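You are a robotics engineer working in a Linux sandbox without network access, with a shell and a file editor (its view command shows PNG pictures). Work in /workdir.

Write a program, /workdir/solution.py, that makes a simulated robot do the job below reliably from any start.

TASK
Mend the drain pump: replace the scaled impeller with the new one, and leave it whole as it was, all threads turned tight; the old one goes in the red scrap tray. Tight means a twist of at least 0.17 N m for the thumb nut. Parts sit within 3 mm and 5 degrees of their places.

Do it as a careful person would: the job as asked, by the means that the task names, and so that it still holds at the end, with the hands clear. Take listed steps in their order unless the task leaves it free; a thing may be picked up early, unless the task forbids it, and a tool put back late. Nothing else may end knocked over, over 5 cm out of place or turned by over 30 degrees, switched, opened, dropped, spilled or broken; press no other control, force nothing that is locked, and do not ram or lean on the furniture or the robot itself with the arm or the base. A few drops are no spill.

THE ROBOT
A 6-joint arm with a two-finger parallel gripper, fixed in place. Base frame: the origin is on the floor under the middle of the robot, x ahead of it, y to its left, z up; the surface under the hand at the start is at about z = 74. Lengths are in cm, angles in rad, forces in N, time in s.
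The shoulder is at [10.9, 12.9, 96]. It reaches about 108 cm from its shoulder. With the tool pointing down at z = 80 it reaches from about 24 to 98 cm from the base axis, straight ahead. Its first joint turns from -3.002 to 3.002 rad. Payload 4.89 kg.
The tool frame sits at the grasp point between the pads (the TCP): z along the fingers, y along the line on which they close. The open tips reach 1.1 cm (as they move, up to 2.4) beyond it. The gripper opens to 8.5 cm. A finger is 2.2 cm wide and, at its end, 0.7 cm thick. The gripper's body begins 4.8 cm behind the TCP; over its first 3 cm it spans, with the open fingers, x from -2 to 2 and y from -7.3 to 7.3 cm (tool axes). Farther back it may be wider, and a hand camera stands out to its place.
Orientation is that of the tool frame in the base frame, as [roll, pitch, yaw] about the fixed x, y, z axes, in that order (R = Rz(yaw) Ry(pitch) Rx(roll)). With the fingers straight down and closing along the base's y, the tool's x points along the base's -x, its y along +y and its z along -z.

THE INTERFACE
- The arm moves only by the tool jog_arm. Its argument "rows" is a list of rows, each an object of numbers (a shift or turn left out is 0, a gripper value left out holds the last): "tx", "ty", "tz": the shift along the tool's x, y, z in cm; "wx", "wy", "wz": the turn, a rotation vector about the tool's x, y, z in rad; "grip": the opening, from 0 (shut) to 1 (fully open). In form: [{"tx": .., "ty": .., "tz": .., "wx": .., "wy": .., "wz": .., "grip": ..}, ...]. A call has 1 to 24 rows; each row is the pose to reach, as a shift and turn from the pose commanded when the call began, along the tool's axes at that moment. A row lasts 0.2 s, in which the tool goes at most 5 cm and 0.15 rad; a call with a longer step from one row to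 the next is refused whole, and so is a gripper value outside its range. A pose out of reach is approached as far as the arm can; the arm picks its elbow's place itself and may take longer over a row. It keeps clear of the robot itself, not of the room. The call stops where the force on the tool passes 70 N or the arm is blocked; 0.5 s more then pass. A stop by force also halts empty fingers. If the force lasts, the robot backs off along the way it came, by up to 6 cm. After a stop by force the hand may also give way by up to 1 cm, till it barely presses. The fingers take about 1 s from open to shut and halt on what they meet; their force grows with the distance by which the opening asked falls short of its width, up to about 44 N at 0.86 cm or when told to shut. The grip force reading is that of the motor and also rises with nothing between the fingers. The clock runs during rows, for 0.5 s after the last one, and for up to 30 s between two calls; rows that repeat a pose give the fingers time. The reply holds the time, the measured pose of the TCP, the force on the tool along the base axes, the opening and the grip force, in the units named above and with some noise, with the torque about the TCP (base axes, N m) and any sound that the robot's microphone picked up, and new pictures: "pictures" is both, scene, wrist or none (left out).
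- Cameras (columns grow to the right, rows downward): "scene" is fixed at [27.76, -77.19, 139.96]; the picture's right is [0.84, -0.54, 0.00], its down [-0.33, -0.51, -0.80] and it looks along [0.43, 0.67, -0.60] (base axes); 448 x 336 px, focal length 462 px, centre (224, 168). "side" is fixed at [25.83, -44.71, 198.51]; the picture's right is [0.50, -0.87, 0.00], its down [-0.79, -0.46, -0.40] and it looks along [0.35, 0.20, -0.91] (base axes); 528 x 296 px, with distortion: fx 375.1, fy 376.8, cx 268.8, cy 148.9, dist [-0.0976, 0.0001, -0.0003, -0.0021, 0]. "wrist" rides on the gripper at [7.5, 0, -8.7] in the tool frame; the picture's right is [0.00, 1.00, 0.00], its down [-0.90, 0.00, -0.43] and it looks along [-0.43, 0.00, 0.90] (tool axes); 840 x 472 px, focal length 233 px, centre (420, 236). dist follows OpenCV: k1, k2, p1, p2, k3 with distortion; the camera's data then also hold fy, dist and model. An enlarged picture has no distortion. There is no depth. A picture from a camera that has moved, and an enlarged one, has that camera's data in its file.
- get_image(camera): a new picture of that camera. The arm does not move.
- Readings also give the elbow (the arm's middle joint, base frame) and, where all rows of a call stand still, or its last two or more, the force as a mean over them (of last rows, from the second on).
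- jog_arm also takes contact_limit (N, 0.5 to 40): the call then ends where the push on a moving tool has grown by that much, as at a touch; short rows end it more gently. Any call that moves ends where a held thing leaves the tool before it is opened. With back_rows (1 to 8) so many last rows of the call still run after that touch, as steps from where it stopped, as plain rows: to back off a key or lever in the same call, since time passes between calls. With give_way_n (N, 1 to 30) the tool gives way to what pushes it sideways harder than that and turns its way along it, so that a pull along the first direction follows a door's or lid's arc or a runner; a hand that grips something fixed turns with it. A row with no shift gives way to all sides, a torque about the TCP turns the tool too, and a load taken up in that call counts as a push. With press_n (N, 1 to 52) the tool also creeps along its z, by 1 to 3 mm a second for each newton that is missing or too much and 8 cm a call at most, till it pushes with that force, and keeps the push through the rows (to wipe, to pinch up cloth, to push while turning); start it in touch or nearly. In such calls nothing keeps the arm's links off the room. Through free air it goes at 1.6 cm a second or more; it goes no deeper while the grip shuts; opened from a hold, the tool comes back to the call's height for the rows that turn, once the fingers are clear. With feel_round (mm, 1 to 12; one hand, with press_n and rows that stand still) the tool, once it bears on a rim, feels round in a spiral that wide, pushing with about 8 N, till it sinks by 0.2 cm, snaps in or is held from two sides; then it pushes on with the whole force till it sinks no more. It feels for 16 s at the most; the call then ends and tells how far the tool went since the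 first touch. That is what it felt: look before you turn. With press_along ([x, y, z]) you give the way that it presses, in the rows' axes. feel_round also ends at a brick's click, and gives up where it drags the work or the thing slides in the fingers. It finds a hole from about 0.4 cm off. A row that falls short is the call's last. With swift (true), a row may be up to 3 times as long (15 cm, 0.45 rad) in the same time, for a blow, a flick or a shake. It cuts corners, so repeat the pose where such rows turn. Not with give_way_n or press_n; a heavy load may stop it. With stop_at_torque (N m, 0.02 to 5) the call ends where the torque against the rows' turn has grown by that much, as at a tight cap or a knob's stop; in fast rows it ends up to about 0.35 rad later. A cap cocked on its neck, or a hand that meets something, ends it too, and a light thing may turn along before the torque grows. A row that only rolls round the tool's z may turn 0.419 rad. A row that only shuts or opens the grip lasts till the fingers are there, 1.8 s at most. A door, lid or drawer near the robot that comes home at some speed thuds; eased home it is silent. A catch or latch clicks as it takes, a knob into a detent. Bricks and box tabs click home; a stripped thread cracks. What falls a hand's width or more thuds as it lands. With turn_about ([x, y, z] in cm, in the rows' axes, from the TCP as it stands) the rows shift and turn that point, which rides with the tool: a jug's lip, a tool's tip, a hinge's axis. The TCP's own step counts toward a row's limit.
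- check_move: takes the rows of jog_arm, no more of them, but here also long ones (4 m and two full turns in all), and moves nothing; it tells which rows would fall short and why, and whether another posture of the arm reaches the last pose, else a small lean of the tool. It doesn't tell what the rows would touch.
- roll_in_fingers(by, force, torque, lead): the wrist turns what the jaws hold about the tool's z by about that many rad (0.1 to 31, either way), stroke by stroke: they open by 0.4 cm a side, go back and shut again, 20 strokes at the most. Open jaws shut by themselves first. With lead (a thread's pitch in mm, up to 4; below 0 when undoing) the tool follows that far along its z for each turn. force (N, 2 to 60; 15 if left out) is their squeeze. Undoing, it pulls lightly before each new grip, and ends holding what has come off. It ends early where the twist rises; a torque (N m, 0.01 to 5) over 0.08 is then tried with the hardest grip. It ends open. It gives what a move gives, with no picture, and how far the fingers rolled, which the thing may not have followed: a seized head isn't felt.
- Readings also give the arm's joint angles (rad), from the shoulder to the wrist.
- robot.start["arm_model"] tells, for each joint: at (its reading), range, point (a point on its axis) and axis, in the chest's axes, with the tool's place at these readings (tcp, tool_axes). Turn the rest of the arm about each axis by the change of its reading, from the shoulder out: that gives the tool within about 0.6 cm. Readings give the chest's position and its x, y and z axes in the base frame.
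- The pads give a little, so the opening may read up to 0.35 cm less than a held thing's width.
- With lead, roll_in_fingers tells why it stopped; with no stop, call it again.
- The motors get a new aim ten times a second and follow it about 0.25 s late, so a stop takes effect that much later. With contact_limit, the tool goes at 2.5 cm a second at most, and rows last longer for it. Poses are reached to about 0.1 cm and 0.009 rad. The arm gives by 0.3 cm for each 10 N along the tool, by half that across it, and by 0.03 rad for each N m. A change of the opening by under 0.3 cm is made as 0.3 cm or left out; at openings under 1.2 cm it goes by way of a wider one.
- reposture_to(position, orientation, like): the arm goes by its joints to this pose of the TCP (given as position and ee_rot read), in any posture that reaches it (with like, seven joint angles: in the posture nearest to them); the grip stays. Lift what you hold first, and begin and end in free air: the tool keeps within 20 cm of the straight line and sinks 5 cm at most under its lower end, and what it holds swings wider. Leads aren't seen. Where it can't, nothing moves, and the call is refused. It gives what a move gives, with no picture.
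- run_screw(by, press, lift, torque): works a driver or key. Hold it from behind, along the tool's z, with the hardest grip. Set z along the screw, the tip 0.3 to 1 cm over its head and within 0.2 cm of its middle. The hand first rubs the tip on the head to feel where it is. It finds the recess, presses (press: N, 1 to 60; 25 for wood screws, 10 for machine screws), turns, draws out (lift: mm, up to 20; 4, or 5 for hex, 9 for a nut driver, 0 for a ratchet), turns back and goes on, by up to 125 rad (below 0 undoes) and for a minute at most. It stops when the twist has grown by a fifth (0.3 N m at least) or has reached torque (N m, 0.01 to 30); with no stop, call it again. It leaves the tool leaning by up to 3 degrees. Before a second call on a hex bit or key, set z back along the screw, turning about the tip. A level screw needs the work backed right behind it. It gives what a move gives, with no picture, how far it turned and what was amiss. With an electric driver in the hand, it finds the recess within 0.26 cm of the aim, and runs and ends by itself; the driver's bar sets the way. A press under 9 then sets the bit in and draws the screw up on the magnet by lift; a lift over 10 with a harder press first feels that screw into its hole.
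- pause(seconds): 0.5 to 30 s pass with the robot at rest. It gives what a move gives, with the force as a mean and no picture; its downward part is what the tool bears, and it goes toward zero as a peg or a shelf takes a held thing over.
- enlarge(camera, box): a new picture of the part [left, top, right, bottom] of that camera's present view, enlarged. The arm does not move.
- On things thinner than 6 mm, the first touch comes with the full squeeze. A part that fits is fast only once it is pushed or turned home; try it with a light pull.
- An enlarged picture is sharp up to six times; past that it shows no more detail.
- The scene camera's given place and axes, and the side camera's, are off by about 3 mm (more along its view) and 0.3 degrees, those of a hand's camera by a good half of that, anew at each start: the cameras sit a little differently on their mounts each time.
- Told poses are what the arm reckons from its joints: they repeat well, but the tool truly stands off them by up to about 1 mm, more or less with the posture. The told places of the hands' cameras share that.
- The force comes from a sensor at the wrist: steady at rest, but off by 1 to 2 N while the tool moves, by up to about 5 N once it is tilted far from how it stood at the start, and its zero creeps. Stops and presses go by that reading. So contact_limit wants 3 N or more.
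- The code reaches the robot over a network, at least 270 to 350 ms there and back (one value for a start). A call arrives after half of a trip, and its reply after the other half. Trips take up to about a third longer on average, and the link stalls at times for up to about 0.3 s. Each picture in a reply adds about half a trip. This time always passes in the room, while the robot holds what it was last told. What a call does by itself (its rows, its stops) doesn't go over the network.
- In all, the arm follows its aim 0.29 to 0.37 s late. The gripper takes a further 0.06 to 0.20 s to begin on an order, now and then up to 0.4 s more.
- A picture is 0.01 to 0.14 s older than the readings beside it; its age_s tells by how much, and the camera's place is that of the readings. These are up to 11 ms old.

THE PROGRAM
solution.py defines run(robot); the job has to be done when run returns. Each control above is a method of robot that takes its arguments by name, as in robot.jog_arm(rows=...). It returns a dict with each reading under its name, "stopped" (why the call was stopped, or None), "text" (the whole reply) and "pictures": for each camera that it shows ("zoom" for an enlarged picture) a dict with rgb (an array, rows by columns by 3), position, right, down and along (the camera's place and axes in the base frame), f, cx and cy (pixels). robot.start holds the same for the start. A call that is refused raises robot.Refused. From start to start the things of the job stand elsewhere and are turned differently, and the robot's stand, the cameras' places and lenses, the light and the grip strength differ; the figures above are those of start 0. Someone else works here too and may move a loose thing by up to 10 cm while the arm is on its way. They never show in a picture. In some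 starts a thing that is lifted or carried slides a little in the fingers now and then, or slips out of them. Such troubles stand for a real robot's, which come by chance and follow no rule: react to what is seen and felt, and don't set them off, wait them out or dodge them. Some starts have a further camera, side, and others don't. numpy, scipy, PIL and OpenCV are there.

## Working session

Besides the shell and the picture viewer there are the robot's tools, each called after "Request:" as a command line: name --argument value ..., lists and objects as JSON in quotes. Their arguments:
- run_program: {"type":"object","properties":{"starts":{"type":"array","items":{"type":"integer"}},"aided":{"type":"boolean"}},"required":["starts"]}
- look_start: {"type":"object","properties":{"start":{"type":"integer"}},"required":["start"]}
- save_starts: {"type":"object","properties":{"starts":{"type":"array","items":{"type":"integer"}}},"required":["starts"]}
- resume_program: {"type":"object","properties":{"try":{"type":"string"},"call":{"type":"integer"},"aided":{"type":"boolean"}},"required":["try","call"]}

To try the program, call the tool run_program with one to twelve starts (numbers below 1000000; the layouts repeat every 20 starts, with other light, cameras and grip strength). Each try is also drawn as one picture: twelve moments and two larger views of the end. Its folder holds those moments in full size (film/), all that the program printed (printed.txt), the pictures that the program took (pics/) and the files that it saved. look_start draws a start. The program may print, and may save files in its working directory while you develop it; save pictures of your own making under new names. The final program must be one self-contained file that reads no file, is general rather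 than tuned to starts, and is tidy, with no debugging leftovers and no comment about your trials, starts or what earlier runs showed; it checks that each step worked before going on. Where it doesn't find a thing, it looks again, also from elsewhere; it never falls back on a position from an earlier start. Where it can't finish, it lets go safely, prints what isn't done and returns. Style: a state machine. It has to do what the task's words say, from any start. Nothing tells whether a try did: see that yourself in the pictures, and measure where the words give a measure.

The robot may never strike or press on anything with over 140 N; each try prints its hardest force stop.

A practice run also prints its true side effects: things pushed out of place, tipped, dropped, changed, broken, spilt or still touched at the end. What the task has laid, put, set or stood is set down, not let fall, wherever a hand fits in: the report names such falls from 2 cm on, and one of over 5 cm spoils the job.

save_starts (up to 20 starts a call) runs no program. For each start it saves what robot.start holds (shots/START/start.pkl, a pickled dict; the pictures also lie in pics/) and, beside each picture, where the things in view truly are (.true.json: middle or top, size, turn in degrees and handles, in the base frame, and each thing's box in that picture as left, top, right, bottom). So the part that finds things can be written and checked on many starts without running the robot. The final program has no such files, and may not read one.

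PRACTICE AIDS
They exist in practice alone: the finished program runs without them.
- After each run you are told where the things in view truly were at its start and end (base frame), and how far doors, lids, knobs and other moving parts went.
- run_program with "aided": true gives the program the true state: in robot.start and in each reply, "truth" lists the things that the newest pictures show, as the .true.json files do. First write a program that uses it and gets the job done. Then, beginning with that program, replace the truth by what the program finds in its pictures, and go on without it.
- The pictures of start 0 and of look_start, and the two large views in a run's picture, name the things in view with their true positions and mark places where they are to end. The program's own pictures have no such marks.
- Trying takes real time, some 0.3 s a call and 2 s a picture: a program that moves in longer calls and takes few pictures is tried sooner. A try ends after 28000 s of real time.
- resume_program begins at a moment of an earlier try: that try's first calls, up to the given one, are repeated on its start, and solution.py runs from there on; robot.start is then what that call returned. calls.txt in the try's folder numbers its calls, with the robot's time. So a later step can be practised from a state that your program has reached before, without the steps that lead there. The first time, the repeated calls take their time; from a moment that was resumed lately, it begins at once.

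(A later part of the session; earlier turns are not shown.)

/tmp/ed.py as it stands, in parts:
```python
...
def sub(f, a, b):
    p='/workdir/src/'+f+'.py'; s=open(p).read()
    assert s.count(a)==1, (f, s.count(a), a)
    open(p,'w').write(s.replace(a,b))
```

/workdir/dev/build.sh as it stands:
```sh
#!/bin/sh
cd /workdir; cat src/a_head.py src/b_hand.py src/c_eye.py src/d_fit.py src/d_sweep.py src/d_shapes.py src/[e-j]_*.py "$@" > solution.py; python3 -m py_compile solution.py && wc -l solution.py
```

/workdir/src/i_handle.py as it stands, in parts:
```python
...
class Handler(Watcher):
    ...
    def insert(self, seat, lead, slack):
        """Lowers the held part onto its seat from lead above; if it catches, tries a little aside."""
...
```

```bash
cd /workdir; cat src/c_eye.py src/d_fit.py src/d_sweep.py src/d_shapes.py src/e_calib.py src/e_pose.py src/f_plan.py
```

```text
# ---------------------------------------------------------------------------- shapes

class Shape:
    """A thing as its sharp edges and as the solids that may hide them, in its own frame.

    rings are (z, radius) round the z axis; lines are pairs of points; drums are cylinders
    (radius, bottom, top) on the z axis, whose outlines count as edges too; blocks are pairs of
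    corners; limbs are further shapes, each with its pose.
    """

    def __init__(self, rings=(), lines=(), drums=(), blocks=(), limbs=()):
        self.rings, self.lines, self.drums, self.blocks = rings, lines, drums, blocks
        self.limbs = [(shape, pose, inverse(pose)) for shape, pose in limbs if pose is not None]

    def skin(self, spacing=0.35):
        """Points all over the solids' surfaces."""
        def box(low, high):
            ticks = [np.linspace(a, b, 2 + int((b - a) / spacing)) for a, b in zip(low, high)]
            grid = np.stack(np.meshgrid(*ticks), -1).reshape(-1, 3)
            return grid[((grid == low) | (grid == high)).any(1)]

        points = [box(low, high) for low, high in self.blocks]
        for radius, bottom, top in self.drums:
            grid = box((-radius, -radius, bottom), (radius, radius, top))
            grid[:, :2] *= radius / np.maximum(radius, np.hypot(grid[:, :1], grid[:, 1:2]))
            points.append(grid)
        return np.vstack(points + [apply(pose, shape.skin(spacing)) for shape, pose, _ in self.limbs])

    def contains(self, points, margin):
        """Which points lie in one of the solids, widened by margin."""
        inside = np.zeros(len(points), bool)
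        for low, high in self.blocks:
            inside |= ((points + margin > low) & (points - margin < high)).all(1)
        for radius, bottom, top in self.drums:
            inside |= ((np.hypot(*points[:, :2].T) < radius + margin)
                       & (points[:, 2] + margin > bottom) & (points[:, 2] - margin < top))
        for shape, _, into in self.limbs:
            inside |= shape.contains(apply(into, points), margin)
        return inside

    def hides(self, points, eye):
        """Which points lie behind one of the solids as seen from eye."""
        rays = (eye - points) / np.linalg.norm(eye - points, axis=1, keepdims=True) + 1e-9
        hidden = np.zeros(len(points), bool)
        for low, high in self.blocks:
            ends = (np.add([low, high], [[0.01], [-0.01]])[:, None] - points) / rays
            hidden |= ends.max(0).min(1) > np.maximum(ends.min(0).max(1), 0.1)
        for radius, bottom, top in self.drums:
            ends = (np.array([[bottom + 0.01], [top - 0.01]]) - points[:, 2]) / rays[:, 2]
            square = (rays[:, :2] ** 2).sum(1)
            nearest = -(points[:, :2] * rays[:, :2]).sum(1) / square
            chord = np.sqrt(np.maximum(0, nearest ** 2 + ((radius - 0.02) ** 2 - (points[:, :2] ** 2).sum(1)) / square))
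            hidden |= np.minimum(ends.max(0), nearest + chord) > np.maximum(ends.min(0), nearest - chord).clip(0.1)
        for shape, _, into in self.limbs:
            hidden |= shape.hides(apply(into, points), apply(into, eye))
        return hidden

    def outline(self, eye, spacing):
        """Points on all edges, hidden or not, and the edges' directions there."""
        points, directions, lines = [np.zeros((0, 3))], [np.zeros((0, 3))], list(self.lines)
        for z, radius in self.rings:
            angles = np.linspace(0, 2 * math.pi, round(6.3 * math.sqrt(radius) / spacing), endpoint=False)
            points.append(np.c_[radius * np.cos(angles), radius * np.sin(angles), z + 0 * angles])
            directions.append(np.c_[-np.sin(angles), np.cos(angles), 0 * angles])
        for radius, bottom, top in self.drums:
            if gap(eye, (0, 0)) > 1.2 * radius and top - bottom > 0.5:
                for side in (-1, 1):
                    angle = math.atan2(eye[1], eye[0]) + side * math.acos(radius / gap(eye, (0, 0)))
                    lines.append([(radius * math.cos(angle), radius * math.sin(angle), z) for z in (bottom, top)])
        for start, end in np.array(lines, float).reshape(-1, 2, 3):
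            along, view = end - start, (start - eye) / np.linalg.norm(start - eye)
            count = round(math.sqrt(max(0.0, along @ along - (along @ view) ** 2)) / spacing)
            points.append(start + along * ((np.arange(count) + 0.5) / max(count, 1))[:, None])
            directions.append(np.tile(along / np.linalg.norm(along), (count, 1)))
        for shape, pose, into in self.limbs:
            more, ways = shape.outline(apply(into, eye), spacing)
            points.append(apply(pose, more))
            directions.append(ways @ into[:3, :3])
        return np.vstack(points), np.vstack(directions)

    def edges(self, eye, spacing=0.12):
        """Points on the edges that eye sees, and the edges' directions there."""
        points, directions = self.outline(eye, spacing)
        seen = ~self.hides(points, eye)
        return points[seen], directions[seen]


# ---------------------------------------------------------------------------- pictures

def tones(rgb, blur):
    """Brightness and two opposed colours, on a log scale so that the exposure drops out."""
    red, green, blue = np.log(cv2.GaussianBlur(rgb, (0, 0), blur) + 20).transpose(2, 0, 1)
    return np.dstack([(red + green + blue) / 3, red - green, (red + green) / 2 - blue])


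def sample(image, pixels, outside=None):
    """The image at these pixels; beyond its border, the value outside or else the nearest one."""
    pixels = np.clip(pixels, -9, 9999).astype(np.float32)
    border = cv2.BORDER_REPLICATE if outside is None else cv2.BORDER_CONSTANT
    return cv2.remap(image, pixels, None, cv2.INTER_LINEAR, None, border, outside or 0)


class Picture:
    """A picture with its camera; mount corrects the camera's told pose, and screen stands in its way."""

    def __init__(self, data, mount=np.eye(4), screen=Shape()):
        self.rgb, self.screen = np.asarray(data['rgb'], np.float32), screen
        axes = np.array([data['right'], data['down'], data['along']], float).T
        self.told = frame(data['position'], Rotation.from_matrix(axes).as_matrix())
        self.pose = self.told @ mount
        self.focal, self.centre = data['f'], np.array([data['cx'], data['cy']], float)
        self.size = np.array(self.rgb.shape[1::-1])
        self.fine = tones(self.rgb, 1.0)
        self.grain = 0.002 + 2.0 * np.median(np.linalg.norm(np.diff(self.fine[::3], axis=1), axis=2))

    @property
    def eye(self):
        return self.pose[:3, 3]

    def project(self, points):
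        local = (np.asarray(points, float) - self.eye) @ self.pose[:3, :3]
        return self.centre - 0.5 + self.focal * local[..., :2] / np.maximum(local[..., 2:], 1e-3)

    def at_height(self, pixels, z):
        flat = (np.asarray(pixels) + 0.5 - self.centre) / self.focal
        rays = flat @ self.pose[:3, :2].T + self.pose[:3, 2]
        return self.eye + rays * (z - self.eye[2]) / np.minimum(rays[..., 2:], -1e-3)

    def shows(self, points, margin=2):
        pixels = self.project(points)
        return np.all((pixels >= margin) & (pixels < self.size - 1 - margin), axis=-1)

    def trace(self, points, directions):
        """Where points on edges are in the picture, and the unit normals of the edges there."""
        pixels = self.project(points)
        normals = (self.project(points + 0.01 * directions) - pixels) @ [[0, -1], [1, 0]]
        return pixels, normals / (np.linalg.norm(normals, axis=1, keepdims=True) + 1e-12)


def edge_candidates(picture, pixels, normals, reach, count=5):
    """The strongest edges across each pixel within reach: their offsets, and weights from 0 to 1."""
    offsets = np.arange(-reach, reach + 1.0)
    across = pixels[:, None] + normals[:, None] * offsets[:, None]
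    along = (normals @ [[0, 1], [-1, 0]])[:, None]
    bands = np.array([sample(picture.fine, across + along * side) for side in (-2, 0, 2)])
    steep = np.linalg.norm(np.gradient(bands.mean(0), axis=1), axis=2)
    strength = np.maximum(steep - 0.2 * np.linalg.norm(bands[2] - bands[0], axis=2), 0)
    before, here, after = steep[:, :-2], steep[:, 1:-1], steep[:, 2:]
    peaks = strength[:, 1:-1] * ((here > before) & (here >= after))
    places = offsets[1:-1] + 0.5 * (before - after) / np.minimum(before - 2 * here + after, -1e-9)
    best = np.argsort(-peaks, axis=1)[:, :count]
    peaks = np.take_along_axis(peaks, best, 1)
    return np.take_along_axis(places, best, 1), peaks ** 2 / (peaks ** 2 + picture.grain ** 2)


def fit(pictures, shape, pose, spread, about=np.eye(4)):
    """Shifts and turns pose, by about spread at most, till the shape's edges lie on the pictures'.

    spread is taken along and round the axes of about, a frame that rides with the shape. Gives the
    pose, and the share of edges found.
    """
    def changed(step):
        return pose @ about @ nudge(step) @ inverse(about)

    def evidence(picture, narrowing):
        points, directions = shape.edges(apply(inverse(pose), picture.eye))
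        keep = picture.shows(apply(pose, points)) & ~picture.screen.hides(apply(pose, points), picture.eye)
        if keep.sum() < max(20, 0.35 * len(keep)):
            return None
        points = points[keep]
        pixels, normals = picture.trace(apply(pose, points), directions[keep] @ pose[:3, :3].T)
        slopes = np.array([((picture.project(apply(changed(step), points)) - pixels) * normals).sum(1)
                           for step in np.diag(1e-3 * spread)]).T / 1e-3
        reach = int(min(narrowing * np.abs(slopes).sum(1).max() + 5, 90))
        return slopes, *edge_candidates(picture, pixels, normals, reach), [reach]

    def support(steps, width):
        return weights * np.exp(-0.5 * (((steps @ slopes.T)[..., None] - places) / width) ** 2)

    spread, quality = np.asarray(spread, float), 0.0
    scatter = np.random.default_rng(0).uniform(-1, 1, (600, 6))
    scatter[0] = 0
    for narrowing in (1.0, 0.25):
        seen = [found for found in (evidence(picture, narrowing) for picture in pictures) if found]
        if 2 * len(seen) <= len(pictures):
            return pose, 0.0
        slopes, places, weights, reaches = map(np.concatenate, zip(*seen))
        widest = max(1.2, reaches.max() / 12)
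        steps = narrowing * scatter
        steps = steps[np.argsort(-support(steps, widest).max(2).sum(1))[:6]]
        for width in np.geomspace(widest, 1.2, 6).repeat(2):
            backing = support(steps, width)
            pull, target = backing.max(2), places[np.arange(len(places)), backing.argmax(2)]
            normal = np.einsum('sn,ni,nj->sij', pull, slopes, slopes) + 8 * width ** 2 * np.eye(6)
            steps = np.linalg.solve(normal, ((pull * target) @ slopes)[..., None])[..., 0]
        found = support(steps, 1.5).max(2).mean(1)
        pose, quality = changed(steps[found.argmax()] * spread), found.max()
    return pose, quality


def bearing_field(picture, point, coarseness):
    """At each pixel the normal of the edge there, as a doubled angle, of length 0 to 1."""
    scale = coarseness * picture.focal / np.linalg.norm(point - picture.eye)
    image = tones(picture.rgb, max(0.6, 0.05 * scale))
    dx, dy = (cv2.Sobel(image, cv2.CV_32F, *order) / 8 for order in ((1, 0), (0, 1)))
    tensor = np.dstack([(dx * dx - dy * dy).sum(2), 2 * (dx * dy).sum(2), (dx * dx + dy * dy).sum(2)])
    tensor = cv2.GaussianBlur(tensor, (0, 0), max(0.6, 0.07 * scale))
    return tensor[..., :2] / (tensor[..., 2:] + 3 * np.median(tensor[..., 2]) + 1e-6)


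def lattice(half, step, tall=0.0):
    """Shifts that fill a square, or a box that reaches tall up and down."""
    level, upward = (np.arange(-round(size / step), round(size / step) + 1) * step for size in (half, tall))
    return np.stack(np.meshgrid(level, level, upward), -1).reshape(-1, 3)


def sweep(pictures, shape, poses, shifts, coarseness=1.0):
    """Tries each pose at all these shifts. Gives (score, pose) for each at its best, best first."""
    fields = [bearing_field(picture, poses[0][:3, 3], coarseness) for picture in pictures]
    found = []
    for pose in poses:
        scores = np.zeros(len(shifts))
        for picture, field in zip(pictures, fields):
            points, directions = shape.edges(apply(inverse(pose), picture.eye), spacing=0.3)
            points = apply(pose, points)
            _, normals = picture.trace(points, directions @ pose[:3, :3].T)
            doubled = np.c_[normals[:, 0] ** 2 - normals[:, 1] ** 2, 2 * normals.prod(1)].astype(np.float32)
            x, y, z = (np.add.outer(*both, dtype=np.float32) for both in
                       zip((shifts @ picture.pose[:3, :3]).T, apply(inverse(picture.pose), points).T))
            pixels = np.dstack([x / z, y / z]) * np.float32(picture.focal) + np.float32(picture.centre - 0.5)
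            scores += sample(field, pixels, outside=0).reshape(len(shifts), -1) @ doubled.ravel() / len(points)
        found.append((scores.max() / len(pictures), frame(shifts[scores.argmax()]) @ pose))
    return sorted(found, key=lambda item: -item[0])


# ---------------------------------------------------------------------------- the things

SEAT = BENCH + 6.0          # where the housing stands on the pump
STUD_Y = 5.2                # the studs are on the pump's y axis; its spout points along -x
SIDES = (-1, 1)


def centred(x, y, bottom, top):
    """A block of these half sizes round the z axis."""
    return (-x, -y, bottom), (x, y, top)


def pair(shape, y, z=0.0):
    """Limbs for a shape on both sides, the second one turned round."""
    return [(shape, upright(0, y, z)), (shape, upright(0, -y, z, math.pi))]


NUT = Shape(rings=[(4.4, 1.1), (0.05, 0.75), (1.1, 0.75), (0, 0.25), (3.0, 1.1)],
            drums=[(0.75, 0.05, 1.1), (0.55, 1.5, 3.1), (1.25, 3.15, 4.15), (1.1, 4.15, 4.4)])
HOUSING_BODY = Shape(rings=[(6.1, 1.14), (6.1, 1.44), (3.24, 3.3), (0.1, 3.5), (0, 3.0)],
                     drums=[(3.5, 0.1, 2.85), (3.25, 2.85, 3.2), (1.46, 3.3, 6.1)])
EAR = Shape(rings=[(0.58, 0.29), (0.58, 0.89), (0, 0.29), (0, 0.89)], drums=[(0.88, 0.02, 0.5)],
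            lines=[((s * 0.76, -1.5, z), (s * 0.76, -0.6, z)) for s in SIDES for z in (0, 0.56)],
            blocks=[((-0.74, -1.8, 0), (0.74, 0, 0.55))])
SPOUT = Shape(rings=[(5.9, 0.9), (5.9, 0.7)], drums=[(0.98, 3.5, 5.85)])
HOUSING = Shape(limbs=[(HOUSING_BODY, frame()), (SPOUT, frame((0, 0, 1.6), turn((0, -math.pi / 2, 0))))]
                + pair(EAR, STUD_Y))
ROTOR = Shape(rings=[(0.15, 2.22), (2.28, 0.71), (0, 0.33), (0, 0.68)], drums=[(0.72, 0.2, 2.28), (2.0, 0.02, 0.14)])
VANE = Shape(lines=[((0.9, s * 0.1, 1.28), (2.15, s * 0.1, 1.28)) for s in SIDES] + [((2.2, 0, 0.2), (2.2, 0, 1.28))],
             blocks=[((0, -0.1, 0.02), (2.18, 0.1, 1.28))])
IMPELLER = Shape(limbs=[(ROTOR, frame())] + [(VANE, upright(0, 0, 0, n * math.pi / 2)) for n in range(4)])
CLOSED_PUMP = Shape(limbs=[(HOUSING, frame())] + pair(NUT, STUD_Y, 0.6))
PUMP_BODY = Shape(drums=[(3.4, -1.3, 0), (0.3, 0, 1.9)], limbs=pair(Shape(drums=[(0.25, 0, 1.6)]), STUD_Y),
                  blocks=[centred(6.3, 8, -6, -4.8), centred(2.8, 3.1, -4.8, -1.2), centred(1.7, 4.2, -4.8, -1.3),
                          ((2.6, -2.4, -4.8), (4.9, 2.4, -1.5)), centred(0.9, 6.1, -0.6, 0)])
TRAY = Shape(blocks=[centred(5, 4.25, -0.4, 0), ((4.5, -4.25, 0), (5, 4.25, 2.6)), ((-5, -4.25, 0), (-4.5, 4.25, 2.6))],
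             limbs=pair(Shape(blocks=[centred(5, 0.25, 0, 2.6)]), 4.0))


def fingertips(opening):
    """How far the fingers reach beyond the TCP at this opening."""
    return 2.4 - 1.3 * (opening / 8.5) ** 3


def fingers(opening):
    """The two fingers with their links at this opening, in the tool's frame."""
    tip = fingertips(opening)
    finger = Shape(blocks=[((-1.15, -0.05, -5), (1.15, 0.8, tip)), ((-1.15, 0, -5), (1.15, 1.3, tip - 1.2)),
                           ((-2, 0.3, -8), (2, 2.5, tip - 3.5))])
    return Shape(blocks=[centred(2, 7.3, -8, -4.5)], limbs=pair(finger, opening / 2))


@functools.cache
def gripper(opening):
    """The whole gripper with its camera and the end of the arm, and points all over it."""
    shape = Shape(drums=[(4.5, -20, -8), (6.5, -30, -20)], blocks=[((4, -2.3, -12), (9.7, 2.3, -7.6))],
                  limbs=[(fingers(opening), frame())])
    return shape, shape.skin(0.8)


class Relief:
    """The height of the things on the bench over each spot, each thing widened by a margin."""

    CELL, CELLS = 0.25, 480

    def __init__(self, points, middle, margin):
        self.corner = middle[:2] - self.CELL * self.CELLS / 2
        heights = np.full((self.CELLS, self.CELLS), BENCH, np.float32)
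        np.maximum.at(heights, self.cells(points), points[:, 2])
        size = 2 * round(margin / self.CELL) + 1
        self.heights = cv2.dilate(cv2.morphologyEx(heights, cv2.MORPH_CLOSE, np.ones((3, 3))),
                                  cv2.getStructuringElement(cv2.MORPH_ELLIPSE, (size, size)))

    def cells(self, points):
        index = np.clip(((points[..., :2] - self.corner) / self.CELL).astype(int), 0, self.CELLS - 1)
        return index[..., 0], index[..., 1]

    def clearance(self, points):
        """By how much these points could sink before one of them touches."""
        return (points[..., 2] - self.heights[self.cells(points)]).min(-1)


def calibrate(pictures, pump):
    """From views of the closed pump all round: the camera's error on its mount, and the pump's pose."""
    marks = np.array([(0, -STUD_Y, 5.0), (0, STUD_Y, 5.0), (0, 0, 6.1)])
    seen = []
    for picture in pictures:
        pose, quality = fit([picture], CLOSED_PUMP, pump, (0.6, 0.6, 0.4, 0, 0, 0.06))
        if quality > 0.3:
            seen.append((picture, apply(inverse(picture.pose) @ pose, marks)))
    if len(seen) < len(pictures) - 1:
        return None

    def misses(values):
        mount, pose = nudge(values[:6]), pump @ upright(*values[6:8], 0, values[8])
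        result = [0.03 * values[:6] / np.repeat([0.25, 0.004], 3)]
        for picture, found in seen:
            local = apply(inverse(picture.told @ mount) @ pose, marks)
            result.append((local[:, :2] * found[:, 2:] / local[:, 2:] - found[:, :2]).ravel())
        return np.concatenate(result)

    solved = least_squares(misses, np.zeros(9), loss='soft_l1', f_scale=0.03, x_scale='jac')
    if np.median(np.abs(solved.fun)) > 0.05:
        return None
    return nudge(solved.x[:6]), pump @ upright(*solved.x[6:8], 0, solved.x[8])


def find_pose(pictures, part, point, spread=2.2):
    """The pose of a part that lies anyhow with its middle near point, and the share of edges found."""
    def sunk(points):
        return pictures[0].screen.contains(points, -0.4) | (points[:, 2] < BENCH - 0.4)

    middle, count = frame((0, 0, part.height / 2)), 300
    point = np.maximum(point, (-np.inf, -np.inf, BENCH + part.height / 2))
    poses = [frame(point, turn(UP * 2.39996 * n) @ turn((0, tilt, 0))) @ inverse(middle)
             for n, tilt in enumerate(np.arccos(np.linspace(1, -1, count)))]
    shifts = part.size * lattice(spread, 0.22, 2.0)
    shifts = shifts[(point[2] + shifts[:, 2] > BENCH + 0.8 * part.size) & ~sunk(point + shifts)]
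    guesses = []
    for _, pose in sweep(pictures, part.core, poses, shifts, coarseness=1.3 * part.size):
        if len(guesses) < 6 and all(pose[:3, 2] @ other[:3, 2] < 0.92 for other in guesses):
            guesses.append(pose)
    found = []
    for pose in guesses:
        pose = fit(pictures, part.core, pose, (0.3, 0.3, 0.3, 0.12, 0.12, 0), middle)[0]
        pose = sweep(pictures, part.shape, part.turns(pose), lattice(0.1, 0.1, 0.1))[0][1]
        pose, quality = fit(pictures, part.shape, pose, (0.15, 0.15, 0.15, 0.06, 0.06, 0.1), middle)
        found.append((pose, quality * (sunk(apply(pose, part.skin)).mean() < 0.03)))
    return max(found, key=lambda item: item[1])


def changed_places(before, after, points, size):
    """Those of the points where a thing of this size has come or gone between two sets of like views."""
    votes, pixels, blurs = [], [], []
    for old, new in zip(before, after):
        bench = new.at_height(np.dstack(np.meshgrid(*map(np.arange, new.size))), BENCH + 1)
        change = new.fine - sample(old.fine, old.project(bench))
        change = np.linalg.norm((change - np.median(change, axis=(0, 1))) * (1, 2.5, 2.5), axis=2)
        change = cv2.morphologyEx(np.float32(change / 0.4).clip(0, 1), cv2.MORPH_OPEN, np.ones((5, 5)))
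        blurs.append(size * new.focal / (new.eye[2] - BENCH))
        pixels.append(new.project(points))
        near, far = (cv2.GaussianBlur(change, (0, 0), blurs[-1] * scale) for scale in (1, 3))
        seen = new.shows(points) & ~new.screen.hides(points.reshape(-1, 3), new.eye).reshape(points.shape[:2])
        votes.append(np.where(seen, sample(near - far, pixels[-1]).clip(0.02), 0.1))
    places = []
    while len(places) < 5:
        total = np.prod(votes, axis=0) ** (1 / len(votes)) * (1 - 0.02 * (points[..., 2] - BENCH))
        best = np.unravel_index(total.argmax(), total.shape)
        if total[best] < 0.11:
            break
        places.append(points[best])
        for vote, where, blur in zip(votes, pixels, blurs):
            vote[np.linalg.norm(where - where[best], axis=2) < 3 * blur] = 0.05
    return places


def plan_view(picture, centre, half, step=0.25):
    """The picture laid flat on a level grid about the pose centre: its tones, and the grid's points."""
    ticks = np.arange(-half, half, step)
    points = apply(centre, np.dstack([*np.meshgrid(ticks, ticks), np.zeros((len(ticks),) * 2)]))
    return tones(sample(picture.rgb, picture.project(points), outside=0), 0.7), points


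def find_tray(picture, near, half):
    """The pose of the red tray's floor, or None."""
    view, points = plan_view(picture, upright(near[0], near[1], BENCH + 3), half)
    red = cv2.morphologyEx((view[..., 1] > 0.6).astype(np.uint8), cv2.MORPH_CLOSE, np.ones((5, 5)))
    best = None
    for outline in cv2.findContours(red, cv2.RETR_EXTERNAL, cv2.CHAIN_APPROX_NONE)[0]:
        middle, sides, degrees = cv2.minAreaRect(points[outline[:, 0, 1], outline[:, 0, 0], :2].astype(np.float32))
        misfit = abs(max(sides) - 10) + abs(min(sides) - 8.5)
        if min(sides) > 6 and max(sides) < 16 and (best is None or misfit < best[0]):
            best = misfit, upright(*middle, BENCH + 0.4, math.radians(degrees + 90 * (sides[1] > sides[0])))


def find_clutter(picture, centre, half):
    """Points of a grid on the bench, and those among them that aren't bare wood."""
    view, points = plan_view(picture, centre, half)
    middle = view[len(view) // 4:-len(view) // 4, len(view) // 4:-len(view) // 4]
    wood = np.median(middle.reshape(-1, 3), axis=0)
    steep = np.linalg.norm(np.dstack(np.gradient(view, axis=(0, 1))), axis=2)
    other = (steep > 0.07) | (view[..., 2] < 0.4 * wood[2]) | (view[..., 1] > wood[1] + 0.3)
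    other = cv2.medianBlur(other.astype(np.uint8), 3)
    other[[0, -1]] = other[:, [0, -1]] = 1
    return points.reshape(-1, 3), points[other > 0]
```

```bash
cd /workdir; cat src/g_parts.py src/h_watch.py
```

```text
# ---------------------------------------------------------------------------- the loose parts

LEAN = 1.1      # how far the tool may lean from straight down
BACK = 5.0      # from how far the tool comes to a grip along its own axis
CLEAR = 1.5     # the most obstruction that still leaves the fingers some room


class Grip:
    """A way to hold a part.

    The fingers close along the y axis of pinch, a frame on the part. They are swung about that axis
    and reach bite beyond it. The plain grip, from straight over an upright part, has rank 0.
    """

    def __init__(self, skin, pinch, width, bite, swing, rank):
        self.skin, self.pinch, self.width, self.rank = skin, pinch, width, rank
        self.tool = pinch @ frame(axes=turn((0, swing, 0))) @ downward(0, 0, fingertips(width) - bite)

    def landing(self):
        """The attitude nearest to upright in which the part can be put down from this grip, or None."""
        swing, axis = lean_of(self.tool), np.cross(UP, self.tool[:3, 2] - 1e-3 * self.tool[:3, 0])
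        hand = apply(self.tool, gripper(self.width)[1])
        for tilt in np.arange(max(0.0, swing - LEAN), swing + 0.1, 0.08):
            axes = turn(axis * tilt / np.linalg.norm(axis))
            if (hand @ axes[2]).min() > (self.skin @ axes[2]).min() + 0.2:
                return frame(axes=axes)
        return None

    def obstruction(self, pose, opening, others):
        """A cost for what is in the gripper's way to the part at this pose; over CLEAR if it would touch."""
        tool = pose @ self.tool
        others, ahead = apply(inverse(tool), others), 1e4 * UP
        points = np.vstack([others, apply(inverse(self.tool), self.skin)])
        wide, shut = gripper(opening)[0], gripper(self.width + 0.3)[0]
        met = np.sum(wide.hides(points, ahead) | shut.hides(points, ahead)
                     | wide.hides(points + BACK * UP, -1e4 * tool[2, :3]))
        return 10 + met / 4 if met else sum(0.7 * wide.contains(others, margin).any() for margin in (0.15, 0.3, 0.5))


class Part:
    """A loose part: how it looks, how it can be held, and where it was last seen.

    core is its round part; size is the scale of its features; period is the turn after which it
    looks the same; it rights itself from a tilt under steady. Each of pinches is a frame on an axis
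    that the fingers close across, the width there, the bite, and the headings round that axis; the
    surest comes first.
    """

    def __init__(self, name, shape, core, size, period, steady, pinches):
        self.name, self.shape, self.core, self.size, self.period, self.steady = name, shape, core, size, period, steady
        self.skin = shape.skin()
        self.radius, self.height = np.hypot(*self.skin[:, :2].T).max(), self.skin[:, 2].max()
        self.grips = [Grip(self.skin, place @ upright(0, 0, 0, heading), width, bite, swing,
                           1 + 0.15 * n ** 2 if n or swing else 0)
                      for n, (place, width, bite, headings) in enumerate(pinches)
                      for heading in np.radians(headings) for swing in np.radians(np.arange(0, 360, 7.5))]
        self.plain = self.grips[0]
        self.pose, self.sure = None, False

    def middle(self, pose):
        return apply(pose, (0, 0, self.height / 2))

    def turns(self, pose):
        """The pose turned about the part's axis, in steps fine enough for one to match its edges."""
        return [pose @ upright(0, 0, 0, angle) for angle in np.arange(0, self.period or 0.1, 0.4 / self.radius)]

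    def tidied(self, pose):
        """A measured pose, made upright if it nearly is; a round part that lies gets its y axis level."""
        tilt = tilt_of(pose)
        if tilt < 0.06:
            return upright(*pose[:2, 3], BENCH if pose[2, 3] < BENCH + 0.25 else pose[2, 3], yaw_of(pose))
        if self.period:
            return pose
        return upright(*pose[:3, 3], math.atan2(pose[1, 2], pose[0, 2])) @ frame(axes=turn((0, tilt, 0)))

    def resting(self, place, attitude):
        """The pose in this attitude with the middle over place and the lowest point at its height."""
        pose = frame(axes=attitude[:3, :3])
        return frame(place - (*self.middle(pose)[:2], apply(pose, self.skin)[:, 2].min())) @ pose

    def rights_from(self, grip):
        return grip.landing is not None and tilt_of(grip.landing) < self.steady


def thumb_nut():
    return Part('thumb nut', NUT, NUT, 0.85, 0, 0.05,
                [(frame((0, 0, 3.7)), 2.48, 0.42, range(0, 360, 30)),
                 (frame((0, 0, 3.3)), 2.48, 0.42, (0, 180)),
                 (frame((0, 0, 2.2), turn((math.pi / 2, 0, 0))), 4.4, 0.45, (0, 180)),
                 (frame((0, 0, 0.6)), 1.5, 0.35, (0, 180))])


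def housing():
    return Part('housing', HOUSING, HOUSING_BODY, 1.6, 2 * math.pi, 0.55,
                [(frame((0, 0, 5.0)), 3.0, 1.35, range(15, 360, 30)),
                 (frame((0, 0, 5.0)), 3.0, 0.7, range(15, 360, 30)),
                 (frame((0, 0, 1.7)), 7.0, 1.0, range(15, 360, 30)),
                 (frame((-4.9, 0, 1.6), turn((0, -math.pi / 2, 0))), 1.96, 0.7, range(0, 360, 30))])


def impeller(name):
    return Part(name, IMPELLER, ROTOR, 0.9, math.pi / 2, 0.7,
                [(frame((0, 0, 1.9)), 1.4, 0.4, range(0, 360, 30)),
                 (frame((0, 0, 0.1)), 4.44, 0.6, range(0, 360, 15)),
                 (frame((0, 0, 0.1)), 4.44, 0.35, range(0, 360, 15))])


# ---------------------------------------------------------------------------- keeping track of things

class Setback(Exception):
    """A step didn't work; its state begins again with a fresh look."""


class Undone(Setback):
    """What the state before had done no longer holds; that state begins again."""


def check(stopped, *allowed):
    if stopped and not any(words in stopped for words in allowed):
        raise Setback(f'the move was stopped: {stopped}')


class Watcher:
    """Finds the pump, the tray and the parts with the wrist camera."""

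    SEARCH_Z = BENCH + 36       # the TCP's heights: over the leaflets,
    SURVEY_Z = BENCH + 26       # for a view of the work place,
    PASS_Z = BENCH + 16         # and for the empty hand to pass over the pump
    LEAFLET_X = 8.0             # in the pump's frame, the leaflet's foot is no nearer than this
    ELBOW_ROOM = 38.0           # from the shoulder; nearer than this the arm is cramped
    RECOGNISED = 0.45           # the share of a thing's edges that has to be seen,
    CERTAIN = 0.6               # and the share that ends a search at once

    def __init__(self, robot):
        self.robot, self.hand = robot, Hand(robot)
        self.lens = Picture(self.ask_picture('wrist'))
        self.camera_on_tool = inverse(self.hand.pose) @ self.lens.told
        self.mount = np.eye(4)
        self.pump = self.tray = None
        self.survey = self.reference = ()
        self.vain_searches = 0
        self.nuts = {side: thumb_nut() for side in SIDES}
        self.housing, self.old, self.new = housing(), impeller('scaled impeller'), impeller('new impeller')
        self.parts = [self.housing, *self.nuts.values(), self.old, self.new]

    def things(self, but=None):
        """Points all over the things that are known to be on the bench."""
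        things = [(PUMP_BODY.skin(), self.pump), (TRAY.skin(), self.tray)]
        things += [(part.skin, part.pose) for part in self.parts if part is not but]
        return np.vstack([apply(pose, skin) for skin, pose in things if pose is not None])

    def fly(self, goal, width=None):
        """Takes the empty hand to goal: over the things, unless it is above or below goal already."""
        near = gap(goal[:3, 3], self.hand.position) < 1.5
        height = goal[2, 3] if near else max(self.PASS_Z, self.things()[:, 2].max() + 4)
        check(self.hand.hop(goal, height, width))

    # ------------------------------------------------------------------ pictures

    def ask_picture(self, camera):
        return self.robot.get_image(camera=camera)['pictures'][camera]

    def screen(self):
        return Shape(limbs=[(fingers(self.hand.opening), self.hand.pose), (PUMP_BODY, self.pump), (TRAY, self.tray)])

    def picture(self):
        return Picture(self.ask_picture('wrist'), self.mount, self.screen())

    def zoom(self, point, half):
        """An enlarged wrist picture that shows half cm round the point."""
        local = apply(inverse(self.hand.pose @ self.camera_on_tool), point)
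        middle = np.clip(self.lens.centre + self.lens.focal * local[:2] / local[2], 10, self.lens.size - 10)
        reach = max(30.0, self.lens.focal * half / local[2])
        box = np.r_[np.maximum(middle - reach, 0), np.minimum(middle + reach, self.lens.size)]
        reply = self.robot.enlarge(camera='wrist', box=[int(side) for side in box])
        return Picture(reply['pictures']['zoom'], self.mount, self.screen())

    def look_from(self, pose):
        """Takes the open hand as near as it gets to this pose in the pump's frame."""
        self.fly(self.hand.within_reach(self.pump @ pose), Hand.FULL_OPENING)

    def circle(self, point, height, back, twist=0.0):
        """Takes the camera to the left of the point, in front of it and to its right, and yields at each."""
        x, y, _ = apply(inverse(self.pump), point)
        for heading in np.array([-1.4, 0, 1.4]) + twist:
            self.look_from(upright(min(x, self.LEAFLET_X + 2), y, height - SEAT, heading) @ downward(-back, 0, 0))
            yield

    # ------------------------------------------------------------------ the pump and the tray

    def find_pump(self):
        guess = self.first_guess()
        place = upright(guess[0], guess[1], 0, math.atan2(*(guess - self.hand.shoulder)[1::-1]))
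        for x, y in ((-4, 0), (-16, 0), (-6, -18), (-6, 18), (-20, -25), (-20, 25)):
            check(self.hand.hop(self.hand.within_reach(place @ downward(x, y, self.SEARCH_Z)), self.SEARCH_Z), Hand.SHORT)
            pictures = [self.picture()]
            tiles = [place @ frame(shift + (x, y, SEAT)) for shift in lattice(30, 10)]
            for _, body in sweep(pictures, HOUSING_BODY, tiles, lattice(5, 0.25))[:3]:
                score, pose = sweep(pictures, CLOSED_PUMP, self.housing.turns(body), lattice(0.4, 0.2))[0]
                if score > 0.4 and self.measure_pump(pose):
                    return
        raise Setback('it is not in sight')

    def first_guess(self):
        """Roughly where the work is: at the red tray, or else where the scene camera looks."""
        scene = Picture(self.ask_picture('scene'))
        middle = scene.at_height(scene.centre, BENCH)
        for picture in (scene, self.lens):
            tray = find_tray(picture, middle, 55)
            if tray is not None:
                return tray[:3, 3]
        return middle

    def measure_pump(self, pose):
        """Looks at the pump from all round, which also shows how the camera sits on the hand."""
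        check(self.hand.hop(pose @ downward(0, 0, self.SURVEY_Z - SEAT), self.SEARCH_Z), Hand.SHORT)
        pictures = [self.zoom(apply(pose, (0, 0, 3)), 8)]
        pose, quality = max((fit(pictures, CLOSED_PUMP, pose @ upright(0, 0, 0, yaw), (0.8, 0.8, 0.4, 0, 0, 0.1))
                             for yaw in (0, math.pi)), key=lambda found: found[1])
        if quality < self.RECOGNISED:
            return False
        pose = upright(*pose[:2, 3], SEAT, yaw_of(pose))
        check(self.hand.move(pose @ downward(0, 0, 11)))
        for wrist in (-2.35, -0.8, 0.8, 2.35):
            check(self.hand.roll(wrist - self.hand.wrist))
            pictures.append(self.zoom(apply(pose, (0, 0, 4)), 7.5))
        solved = calibrate(pictures, pose)
        if solved is None:
            return False
        self.mount, self.pump = solved
        for part, seat in ((self.housing, self.pump), (self.old, self.shaft_seat()),
                           *((nut, self.nut_seat(side)) for side, nut in self.nuts.items())):
            part.pose, part.sure = seat, True
        return True

    def nut_seat(self, side):
        return self.pump @ frame((0, side * STUD_Y, 0.6))

    def shaft_seat(self):
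        return raised(self.pump, 0.3)

    def locate_tray(self, pictures):
        """Finds the tray in the picture that was taken nearest to it."""
        found = [(picture, find_tray(picture, apply(self.pump, (0, 10, 0)), 35)) for picture in pictures]
        found = [(gap(picture.eye, tray[:3, 3]), tray) for picture, tray in found if tray is not None]
        if not found:
            raise Setback('the scrap tray is not in sight')
        self.tray = min(found, key=lambda item: item[0])[1]

    def in_tray(self, part):
        x, y, z = apply(inverse(self.tray), part.middle(part.pose))
        return abs(x) < 4.5 and abs(y) < 3.8 and z < 2.2

    # ------------------------------------------------------------------ the parts

    @staticmethod
    def is_at(part, seat):
        return part.pose is not None and gap(part.pose[:3, 3], seat[:3, 3]) < 1.0

    def take_stock(self):
        """Surveys the work place, and finds each part that isn't where it was."""
        last_touch = self.hand.position
        self.survey = [self.picture() for _ in self.circle(apply(self.pump, (-5, 1, 0)), self.SURVEY_Z, 6)]
        self.locate_tray(self.survey)
        for part in self.parts:
            if part.shape is IMPELLER and self.is_at(part, self.pump) and self.is_at(self.housing, self.pump):
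                continue
            if part.sure:
                score, pose = sweep(self.survey, part.shape, part.turns(part.pose), lattice(0.3, 0.1))[0]
                part.sure = score > 0.3
                if part.sure and part.period and not self.is_at(part, self.pump):
                    part.pose = pose
            if not part.sure:
                self.search(part, last_touch)
        self.reference = self.survey

    def clues(self, part, last_touch):
        """Lists of points where the part may be: where things have changed, then where its like is seen."""
        if part.pose is not None:
            grid = apply(self.pump @ frame((-8, 0, BENCH + 5.7 - SEAT)), lattice(30, 0.6, 4.8)).reshape(101, -1, 3)
            points = changed_places(self.reference, self.survey, grid, part.size) if self.reference else []
            points = [point for point in points if np.linalg.norm(point - part.middle(part.pose)) > part.size]
            yield sorted(points + [part.middle(part.pose)], key=lambda point: gap(point, last_touch))
        tiles = [self.pump @ frame(shift + (-5, 0, BENCH - SEAT)) for shift in lattice(20, 10)]
        for place in (None, (6, -12), (-8, -18), (-8, 18), (-20, 0), (6, 12)):
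            if place:
                self.look_from(downward(*place, self.SURVEY_Z - SEAT))
            pictures = [self.picture()] if place else self.survey
            likes = [sweep(pictures, part.shape, part.turns(pose), lattice(0.2, 0.1))[0]
                     for _, pose in sweep(pictures, part.core, tiles, lattice(5, 0.2))[:2]]
            yield [part.middle(pose) for score, pose in likes if score > 0.3]

    def search(self, part, last_touch):
        """Looks closely at each clue, from three sides, till the part is recognised."""
        def taken(point):
            return any(other is not part and other.shape is part.shape and other.sure
                       and np.linalg.norm(point - other.middle(other.pose)) < 1.2 for other in self.parts)

        twist, spread = ((0, 2.2), (0.3, 3.3), (-0.3, 4.4))[self.vain_searches % 3]
        self.vain_searches += 1
        for points in self.clues(part, last_touch):
            best, most = None, self.RECOGNISED + 0.05
            for point in points:
                if most < self.CERTAIN and not taken(point):
                    height = max(self.PASS_Z, point[2] + part.radius + 7)
                    pictures = [self.zoom(point, part.radius + 2 + spread) for _ in self.circle(point, height, 4, twist)]
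                    pose, quality = find_pose(pictures, part, point, spread)
                    if quality > most and not taken(part.middle(pose)):
                        best, most = pose, quality
            if best is not None:
                part.pose, part.sure, self.vain_searches = part.tidied(best), True, 0
                return
        raise Setback(f'the {part.name} is not in sight')

    def recognise(self, part):
        """Makes sure in a close picture that the part is where it should be, and refines its pose."""
        middle = part.middle(part.pose)
        pose, quality = fit([self.zoom(middle, part.radius + 2)], part.shape, part.pose,
                            (0.5, 0.5, 0, 0, 0, 0.15), inverse(part.pose) @ frame(middle))
        part.sure = quality > self.RECOGNISED
        if not part.sure:
            raise Setback(f'the {part.name} is not where it was')
        part.pose = pose

    def height_on(self, part, seat, most):
        """How far over its seat the part stands, or None if it isn't there."""
        if not self.is_at(part, seat):
            return None
        pose = upright(*seat[:2, 3], seat[2, 3] + most / 2, yaw_of(part.pose))
        self.fly(downward(*apply(pose, part.plain.tool[:3, 3] + 4.5 * UP), yaw_of(self.pump)), part.plain.width + 2.5)
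        pose, quality = fit([self.zoom(part.middle(pose), part.radius + 2)], part.shape, pose,
                            (0.03, 0.03, most / 2 + 0.1, 0, 0, 0.1))
        part.sure = quality > self.RECOGNISED
        if not part.sure:
            return None
        part.pose = pose
        return pose[2, 3] - seat[2, 3]

    def free_place(self, part, wish, room=4.5):
        """A bare point on the bench in front of the pump, near wish in the pump's frame and not too near the robot."""
        def distances(points, others):
            return cKDTree(others[:, :2]).query(points[:, :2])[0]

        points, clutter = find_clutter(self.survey[1], self.pump @ upright(-12, 0, BENCH - SEAT), 20)
        unknown = clutter[distances(clutter, self.things()) > 3]
        x, y, _ = apply(inverse(self.pump), points).T
        cost = np.hypot(x - wish[0], y - wish[1]) + 3 * np.maximum(0, part.radius + 1 - distances(points, unknown))
        cost += 3 * np.maximum(0, self.ELBOW_ROOM - distances(points, self.hand.shoulder[None]))
        cost[(distances(points, self.things(but=part)) < max(room, part.radius + 1.5)) | (x > -10)] = np.inf
        if np.isinf(cost.min()):
            raise Setback('there is no bare place on the bench')
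        return points[cost.argmin()]
```

```bash
cd /workdir; cat src/i_handle.py; cat /tmp/ed.py; cat dev/show.sh
```

```text
# ---------------------------------------------------------------------------- handling the parts

class Handler(Watcher):
    """Picks parts up however they lie, carries them, and puts them down."""

    CARRY_Z = BENCH + 3         # the least height of a carried part,
    HEADROOM = 2.0              # and how far it keeps over things, for it may slide down in the fingers

    def __init__(self, robot):
        super().__init__(robot)
        self.held = self.grip = self.grasp = None   # the part, its grip, and its pose in the tool's frame
        self.misses = []                            # the tool's poses at grips that failed

    def holds(self, grip):
        return abs(self.hand.opening - grip.width) < 0.35

    def check_hold(self):
        if not self.holds(self.grip):
            raise Setback(f'the {self.held.name} is not in the fingers')

    # ------------------------------------------------------------------ picking up

    def has_room(self, tool, width):
        """Whether the gripper at this pose keeps off the bench and off the leaning leaflet."""
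        x, _, z = apply(inverse(self.pump) @ tool, gripper(width)[1]).T
        foot = max(self.LEAFLET_X, apply(inverse(self.pump), tool[:3, 3])[0] + 2.5)
        return z.min() > BENCH + 0.12 - SEAT and (x - 0.75 * (z + SEAT - BENCH)).max() < foot

    def grip_cost(self, part, grip, tool):
        """Less for a grip that is plain, or else rights the part, with little lean and the camera on top."""
        cost = grip.rank + lean_of(tool) ** 2 + 4 * tool[2, 1] ** 2 + max(0.0, -tool[2, 0])
        cost += 0.02 * wrap(yaw_of(tool) - yaw_of(self.pump)) ** 2
        if grip.rank == 0:
            cost += 0.02 * wrap(yaw_of(grip.tool), part.period or 1e-6) ** 2
        elif part.rights_from(grip):
            cost += 2 * tilt_of(grip.landing) + lean_of(grip.landing @ grip.tool) ** 2
        else:
            cost += 4 + (math.pi if grip.landing is None else tilt_of(grip.landing))
        return cost + 3 * sum(np.abs(tool - miss).max() < 0.4 for miss in self.misses)

    def best_grip(self, part, pose):
        """The best grip on the part at this pose, the opening to come with, and whether the way is clear."""
        others = self.things(but=part)
        tools = ((grip, pose @ grip.tool) for grip in part.grips)
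        ranked = [(self.grip_cost(part, grip, tool), grip) for grip, tool in tools
                  if lean_of(tool) < LEAN and abs(tool[2, 1]) < 0.7 and self.has_room(tool, grip.width)]
        least, best = np.inf, None
        for cost, grip in sorted(ranked, key=lambda item: item[0]):
            for spare, extra in ((1.4, 0), (0.7, 0.5)):
                if cost + extra < least:
                    obstruction = grip.obstruction(pose, grip.width + spare, others)
                    total = cost + extra + obstruction
                    if total < least and self.hand.reaches(pose @ grip.tool @ frame(-BACK * UP), self.PASS_Z):
                        least, best = total, (grip, grip.width + spare, obstruction < CLEAR)
        if best is None:
            raise Setback(f'the {part.name} is out of reach')
        return best

    def take(self, part):
        """Grips the part as it lies and lifts it clear."""
        hand = self.hand
        grip, opening, _ = self.best_grip(part, part.pose)
        self.fly(part.pose @ grip.tool @ frame(-BACK * UP), opening)
        self.recognise(part)
        goal, part.sure = part.pose @ grip.tool, False
        self.misses.append(goal)
        check(hand.settle(goal @ frame(-0.7 * BACK * UP)))
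        stopped = hand.move(goal, 0.5, contact_limit=8)
        if not stopped:
            check(hand.settle(goal))
        elif np.linalg.norm(hand.position - goal[:3, 3]) > 0.25:
            check(stopped)
        hand.grip(0)
        self.held, self.grip, self.grasp = part, grip, inverse(hand.pose) @ part.pose
        self.check_hold()
        self.misses.pop()
        check(hand.move(raised(hand.aim, 2.5), 0.5))
        self.check_hold()

    def fetch(self, part):
        """Takes the part by its plain grip; if it has fallen over, stands it up first."""
        for _ in range(5):
            self.take(part)
            if self.grip.rank == 0:
                return
            self.set_down(self.righting_pose())
            self.take_stock()
        raise Setback(f'the {part.name} does not stand up')

    def stagings(self, attitude):
        """Poses in which the held part can be put down on the bench, tilted as in attitude."""
        part, grip, others = self.held, self.grip, self.things(but=self.held)
        attitude = upright(0, 0, 0, yaw_of(self.pump) - yaw_of(attitude @ grip.tool)) @ attitude
        for wish in ((-18, 0), (-14, 16), (-14, -14), (-26, 8), (-26, -8)):
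            place = self.free_place(part, wish, room=7)
            for yaw in np.radians([0, 45, -45, 90, -90, 135, -135]):
                pose = part.resting(place, upright(0, 0, 0, yaw) @ attitude)
                tool = pose @ grip.tool
                if (self.has_room(tool, grip.width) and not grip.obstruction(pose, grip.width + 1.4, others)
                        and self.hand.reaches(tool, self.PASS_Z)):
                    yield pose

    def righting_pose(self):
        """Where to put the held part down: so that it stands, or lies handy for a grip that rights it, or tips over."""
        part, grip, now = self.held, self.grip, self.hand.pose @ self.grasp
        if not part.rights_from(grip) and any(lean_of(now @ then.tool) < LEAN and part.rights_from(then) for then in part.grips):
            for pose in self.stagings(now):
                with contextlib.suppress(Setback):
                    then, _, clear = self.best_grip(part, pose)
                    if clear and part.rights_from(then):
                        return pose
        for pose in self.stagings(now if grip.landing is None else grip.landing):
            return pose
        raise Setback(f'there is no room to stand the {part.name} up')

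    # ------------------------------------------------------------------ carrying

    def carry(self, goal):
        """Takes the held part to the pose goal: slowly, and no higher over things than it has to."""
        hand, tool = self.hand, goal @ inverse(self.grasp)
        relief = Relief(self.things(but=self.held), self.pump[:3, 3], 1.0)
        load = np.vstack([apply(self.grasp, self.held.skin), gripper(self.grip.width)[1]])
        way = [hand.aim] + hand.line(hand.aim, tool, 1.0)
        loads = [apply(pose, load) for pose in way]
        needs = [pose[2, 3] + max(self.HEADROOM - relief.clearance(points), self.CARRY_Z - points[:, 2].min())
                 for pose, points in zip(way, loads)]
        needs[0], needs[-1] = max(needs[0], hand.aim[2, 3]), max(needs[-1], tool[2, 3])
        apart = np.abs(np.subtract.outer(range(len(way)), range(len(way))))
        heights = (needs - 1.5 * np.maximum(apart - 1, 0)).max(1)
        way = [raised(pose, height - pose[2, 3]) for pose, height in zip(way, heights)]
        check(hand.move(way[0], 1.5))
        check(hand.follow(way[1:]))
        check(hand.move(tool, 1.0))
        self.check_hold()

    def facing(self, goal):
        """An upright goal, turned as the held part's symmetry allows so that the tool faces the pump's way."""
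        off = wrap(yaw_of(self.pump) - yaw_of(goal @ inverse(self.grasp)))
        return goal @ upright(0, 0, 0, off - wrap(off, self.held.period or 1e-6))

    def look_in_hand(self):
        """Measures how the held part sits in the fingers; a slide counts only if it fits clearly better."""
        part, tool = self.held, self.hand.pose
        pose, pinch = tool @ self.grasp, self.grip.pinch
        pictures = [self.zoom(part.middle(pose), part.radius + 2)]
        sight = apply(inverse(pose @ pinch), pictures[0].eye)
        sway = 0.15 if abs(sight[2]) < 0.92 * np.linalg.norm(sight) else 0.02   # end on, a tilt doesn't show
        slid = [pose @ pinch @ frame(axes=turn((0, y * sway, z * 0.15))) @ inverse(pinch)
                for y in np.arange(-2, 2.5, 0.5) for z in (np.arange(-2, 2.5, 0.5) if part.period else [0])]
        shifts = lattice(1.0, 0.1)[:, [0, 2, 1]] @ tool[:3, :3].T
        firm = fit(pictures, part.shape, pose, (0.15, 0.1, 0.15, 0.02, 0.02, 0.2), pinch)
        pose, quality = max((fit(pictures, part.shape, guess, (0.5, 0.1, 0.5, 0.02, sway, 0.15), pinch)
                             for guess in (pose, sweep(pictures, part.shape, slid, shifts)[0][1])), key=lambda found: found[1])
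        if firm[1] > max(quality - 0.08, self.RECOGNISED):
            pose, quality = firm
        if quality < self.RECOGNISED:
            raise Setback(f'the {part.name} is not seen in the fingers')
        self.grasp = inverse(tool) @ pose

    def line_up(self, goal):
        """Holds the part at the pose goal, allowing for how it is seen to sit in the fingers."""
        self.carry(raised(goal, 1.5))
        self.look_in_hand()
        tool = goal @ inverse(self.grasp)
        check(self.hand.settle(raised(tool, 0.3)))
        check(self.hand.move(tool, 0.3))

    # ------------------------------------------------------------------ putting down

    def lower(self, depth):
        """Lowers the held part till it bears, by depth at most. Gives its pose then, or None."""
        stopped = self.hand.move(raised(self.hand.aim, -depth), 0.15, contact_limit=4)
        self.check_hold()
        return self.hand.pose @ self.grasp if stopped else None

    def set_down(self, goal):
        part = self.held
        self.line_up(raised(goal, 0.8))
        pose = self.lower(1.6)
        if pose is None or abs(pose[2, 3] - goal[2, 3]) > 0.45:
            raise Setback(f'the {part.name} does not meet the surface where it should')
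        part.pose = frame((*pose[:2, 3], goal[2, 3]), goal[:3, :3])
        self.release()
        if tilt_of(goal) < 0.01:
            self.recognise(part)

    def park(self, wish):
        self.set_down(self.facing(upright(*self.free_place(self.held, wish), yaw_of(self.pump))))

    def insert(self, seat, lead, slack):
        """Lowers the held part onto its seat from lead above; if it catches, tries a little aside."""
        seat = self.facing(seat)
        for aside in ((0, 0), (0, 0), (0.12, 0), (-0.12, 0), (0, 0.12), (0, -0.12)):
            self.line_up(seat @ frame((*aside, lead)))
            pose = self.lower(lead + 0.5)
            if pose is not None and pose[2, 3] < seat[2, 3] + slack:
                self.held.pose = seat
                self.release()
                return
            check(self.hand.move(raised(self.hand.aim, lead), 0.5))
        raise Setback(f'the {self.held.name} does not go onto its place')

    def release(self):
        """Opens the fingers a little and draws them back."""
        self.hand.grip((self.grip.width if self.held else self.hand.opening) + 1.2)
        self.held = None
        self.hand.resync()
        check(self.hand.move(self.hand.aim @ frame(-BACK * UP), 1.0), Hand.SHORT)

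    def let_go(self):
        """After a setback: puts down whatever is still held, and gets the fingers clear."""
        part, hand = self.held, self.hand
        if part and self.holds(self.grip):
            with contextlib.suppress(Setback):
                self.carry(part.resting(self.free_place(part, (-16, 0)) + self.HEADROOM * UP, hand.pose @ self.grasp))
        if part and self.holds(self.grip):
            hand.move(raised(hand.aim, BENCH - hand.aim[2, 3]), 0.25, contact_limit=4)
            part.pose = hand.pose @ self.grasp
        with contextlib.suppress(Setback):
            self.release()
import sys
def sub(f, a, b):
    p='/workdir/src/'+f+'.py'; s=open(p).read()
    assert s.count(a)==1, (f, s.count(a), a)
    open(p,'w').write(s.replace(a,b))
#!/bin/sh
# show.sh RUN [pattern]
for d in /workdir/runs/$1*; do echo "== $d"; grep -E "${2:-^ *[0-9.]+ [=>X!]}" $d/log.txt | cut -c1-${W:-200}; done
```

```bash
cd /workdir; cat > /tmp/e1.py <<'EOF'
import sys; sys.path.insert(0,'/tmp')
from ed import sub
sub('j_job', """    TWIST = 0.3         # N m, to tighten a nut
""", """    TWISTS = (0.37, 0.3, 0.25)  # N m, to tighten a nut; the lesser ones if the pads slip round it
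""")
sub('j_job', """    TRIES = 12
    PITCH = 0.08        # of the thumb nuts' thread
    STROKE = 5.2        # how far the wrist turns a nut with one grip
""", """    TRIES = 12
    PITCH = 0.08                # of the thumb nuts' thread
    STROKE = 5.2                # how far the wrist turns a nut with one grip
""")
sub('j_job', """    HOME = 0.15         # how far""", """    HOME = 0.15                 # how far""")
sub('j_job', "for twist in (self.TWIST, 0.8 * self.TWIST):", "for twist in self.TWISTS:")
EOF
python3 /tmp/e1.py; cp -r src dev/src_v4; dev/build.sh dev/shim.py dev/drop2.py
```

```text
1550 solution.py
```

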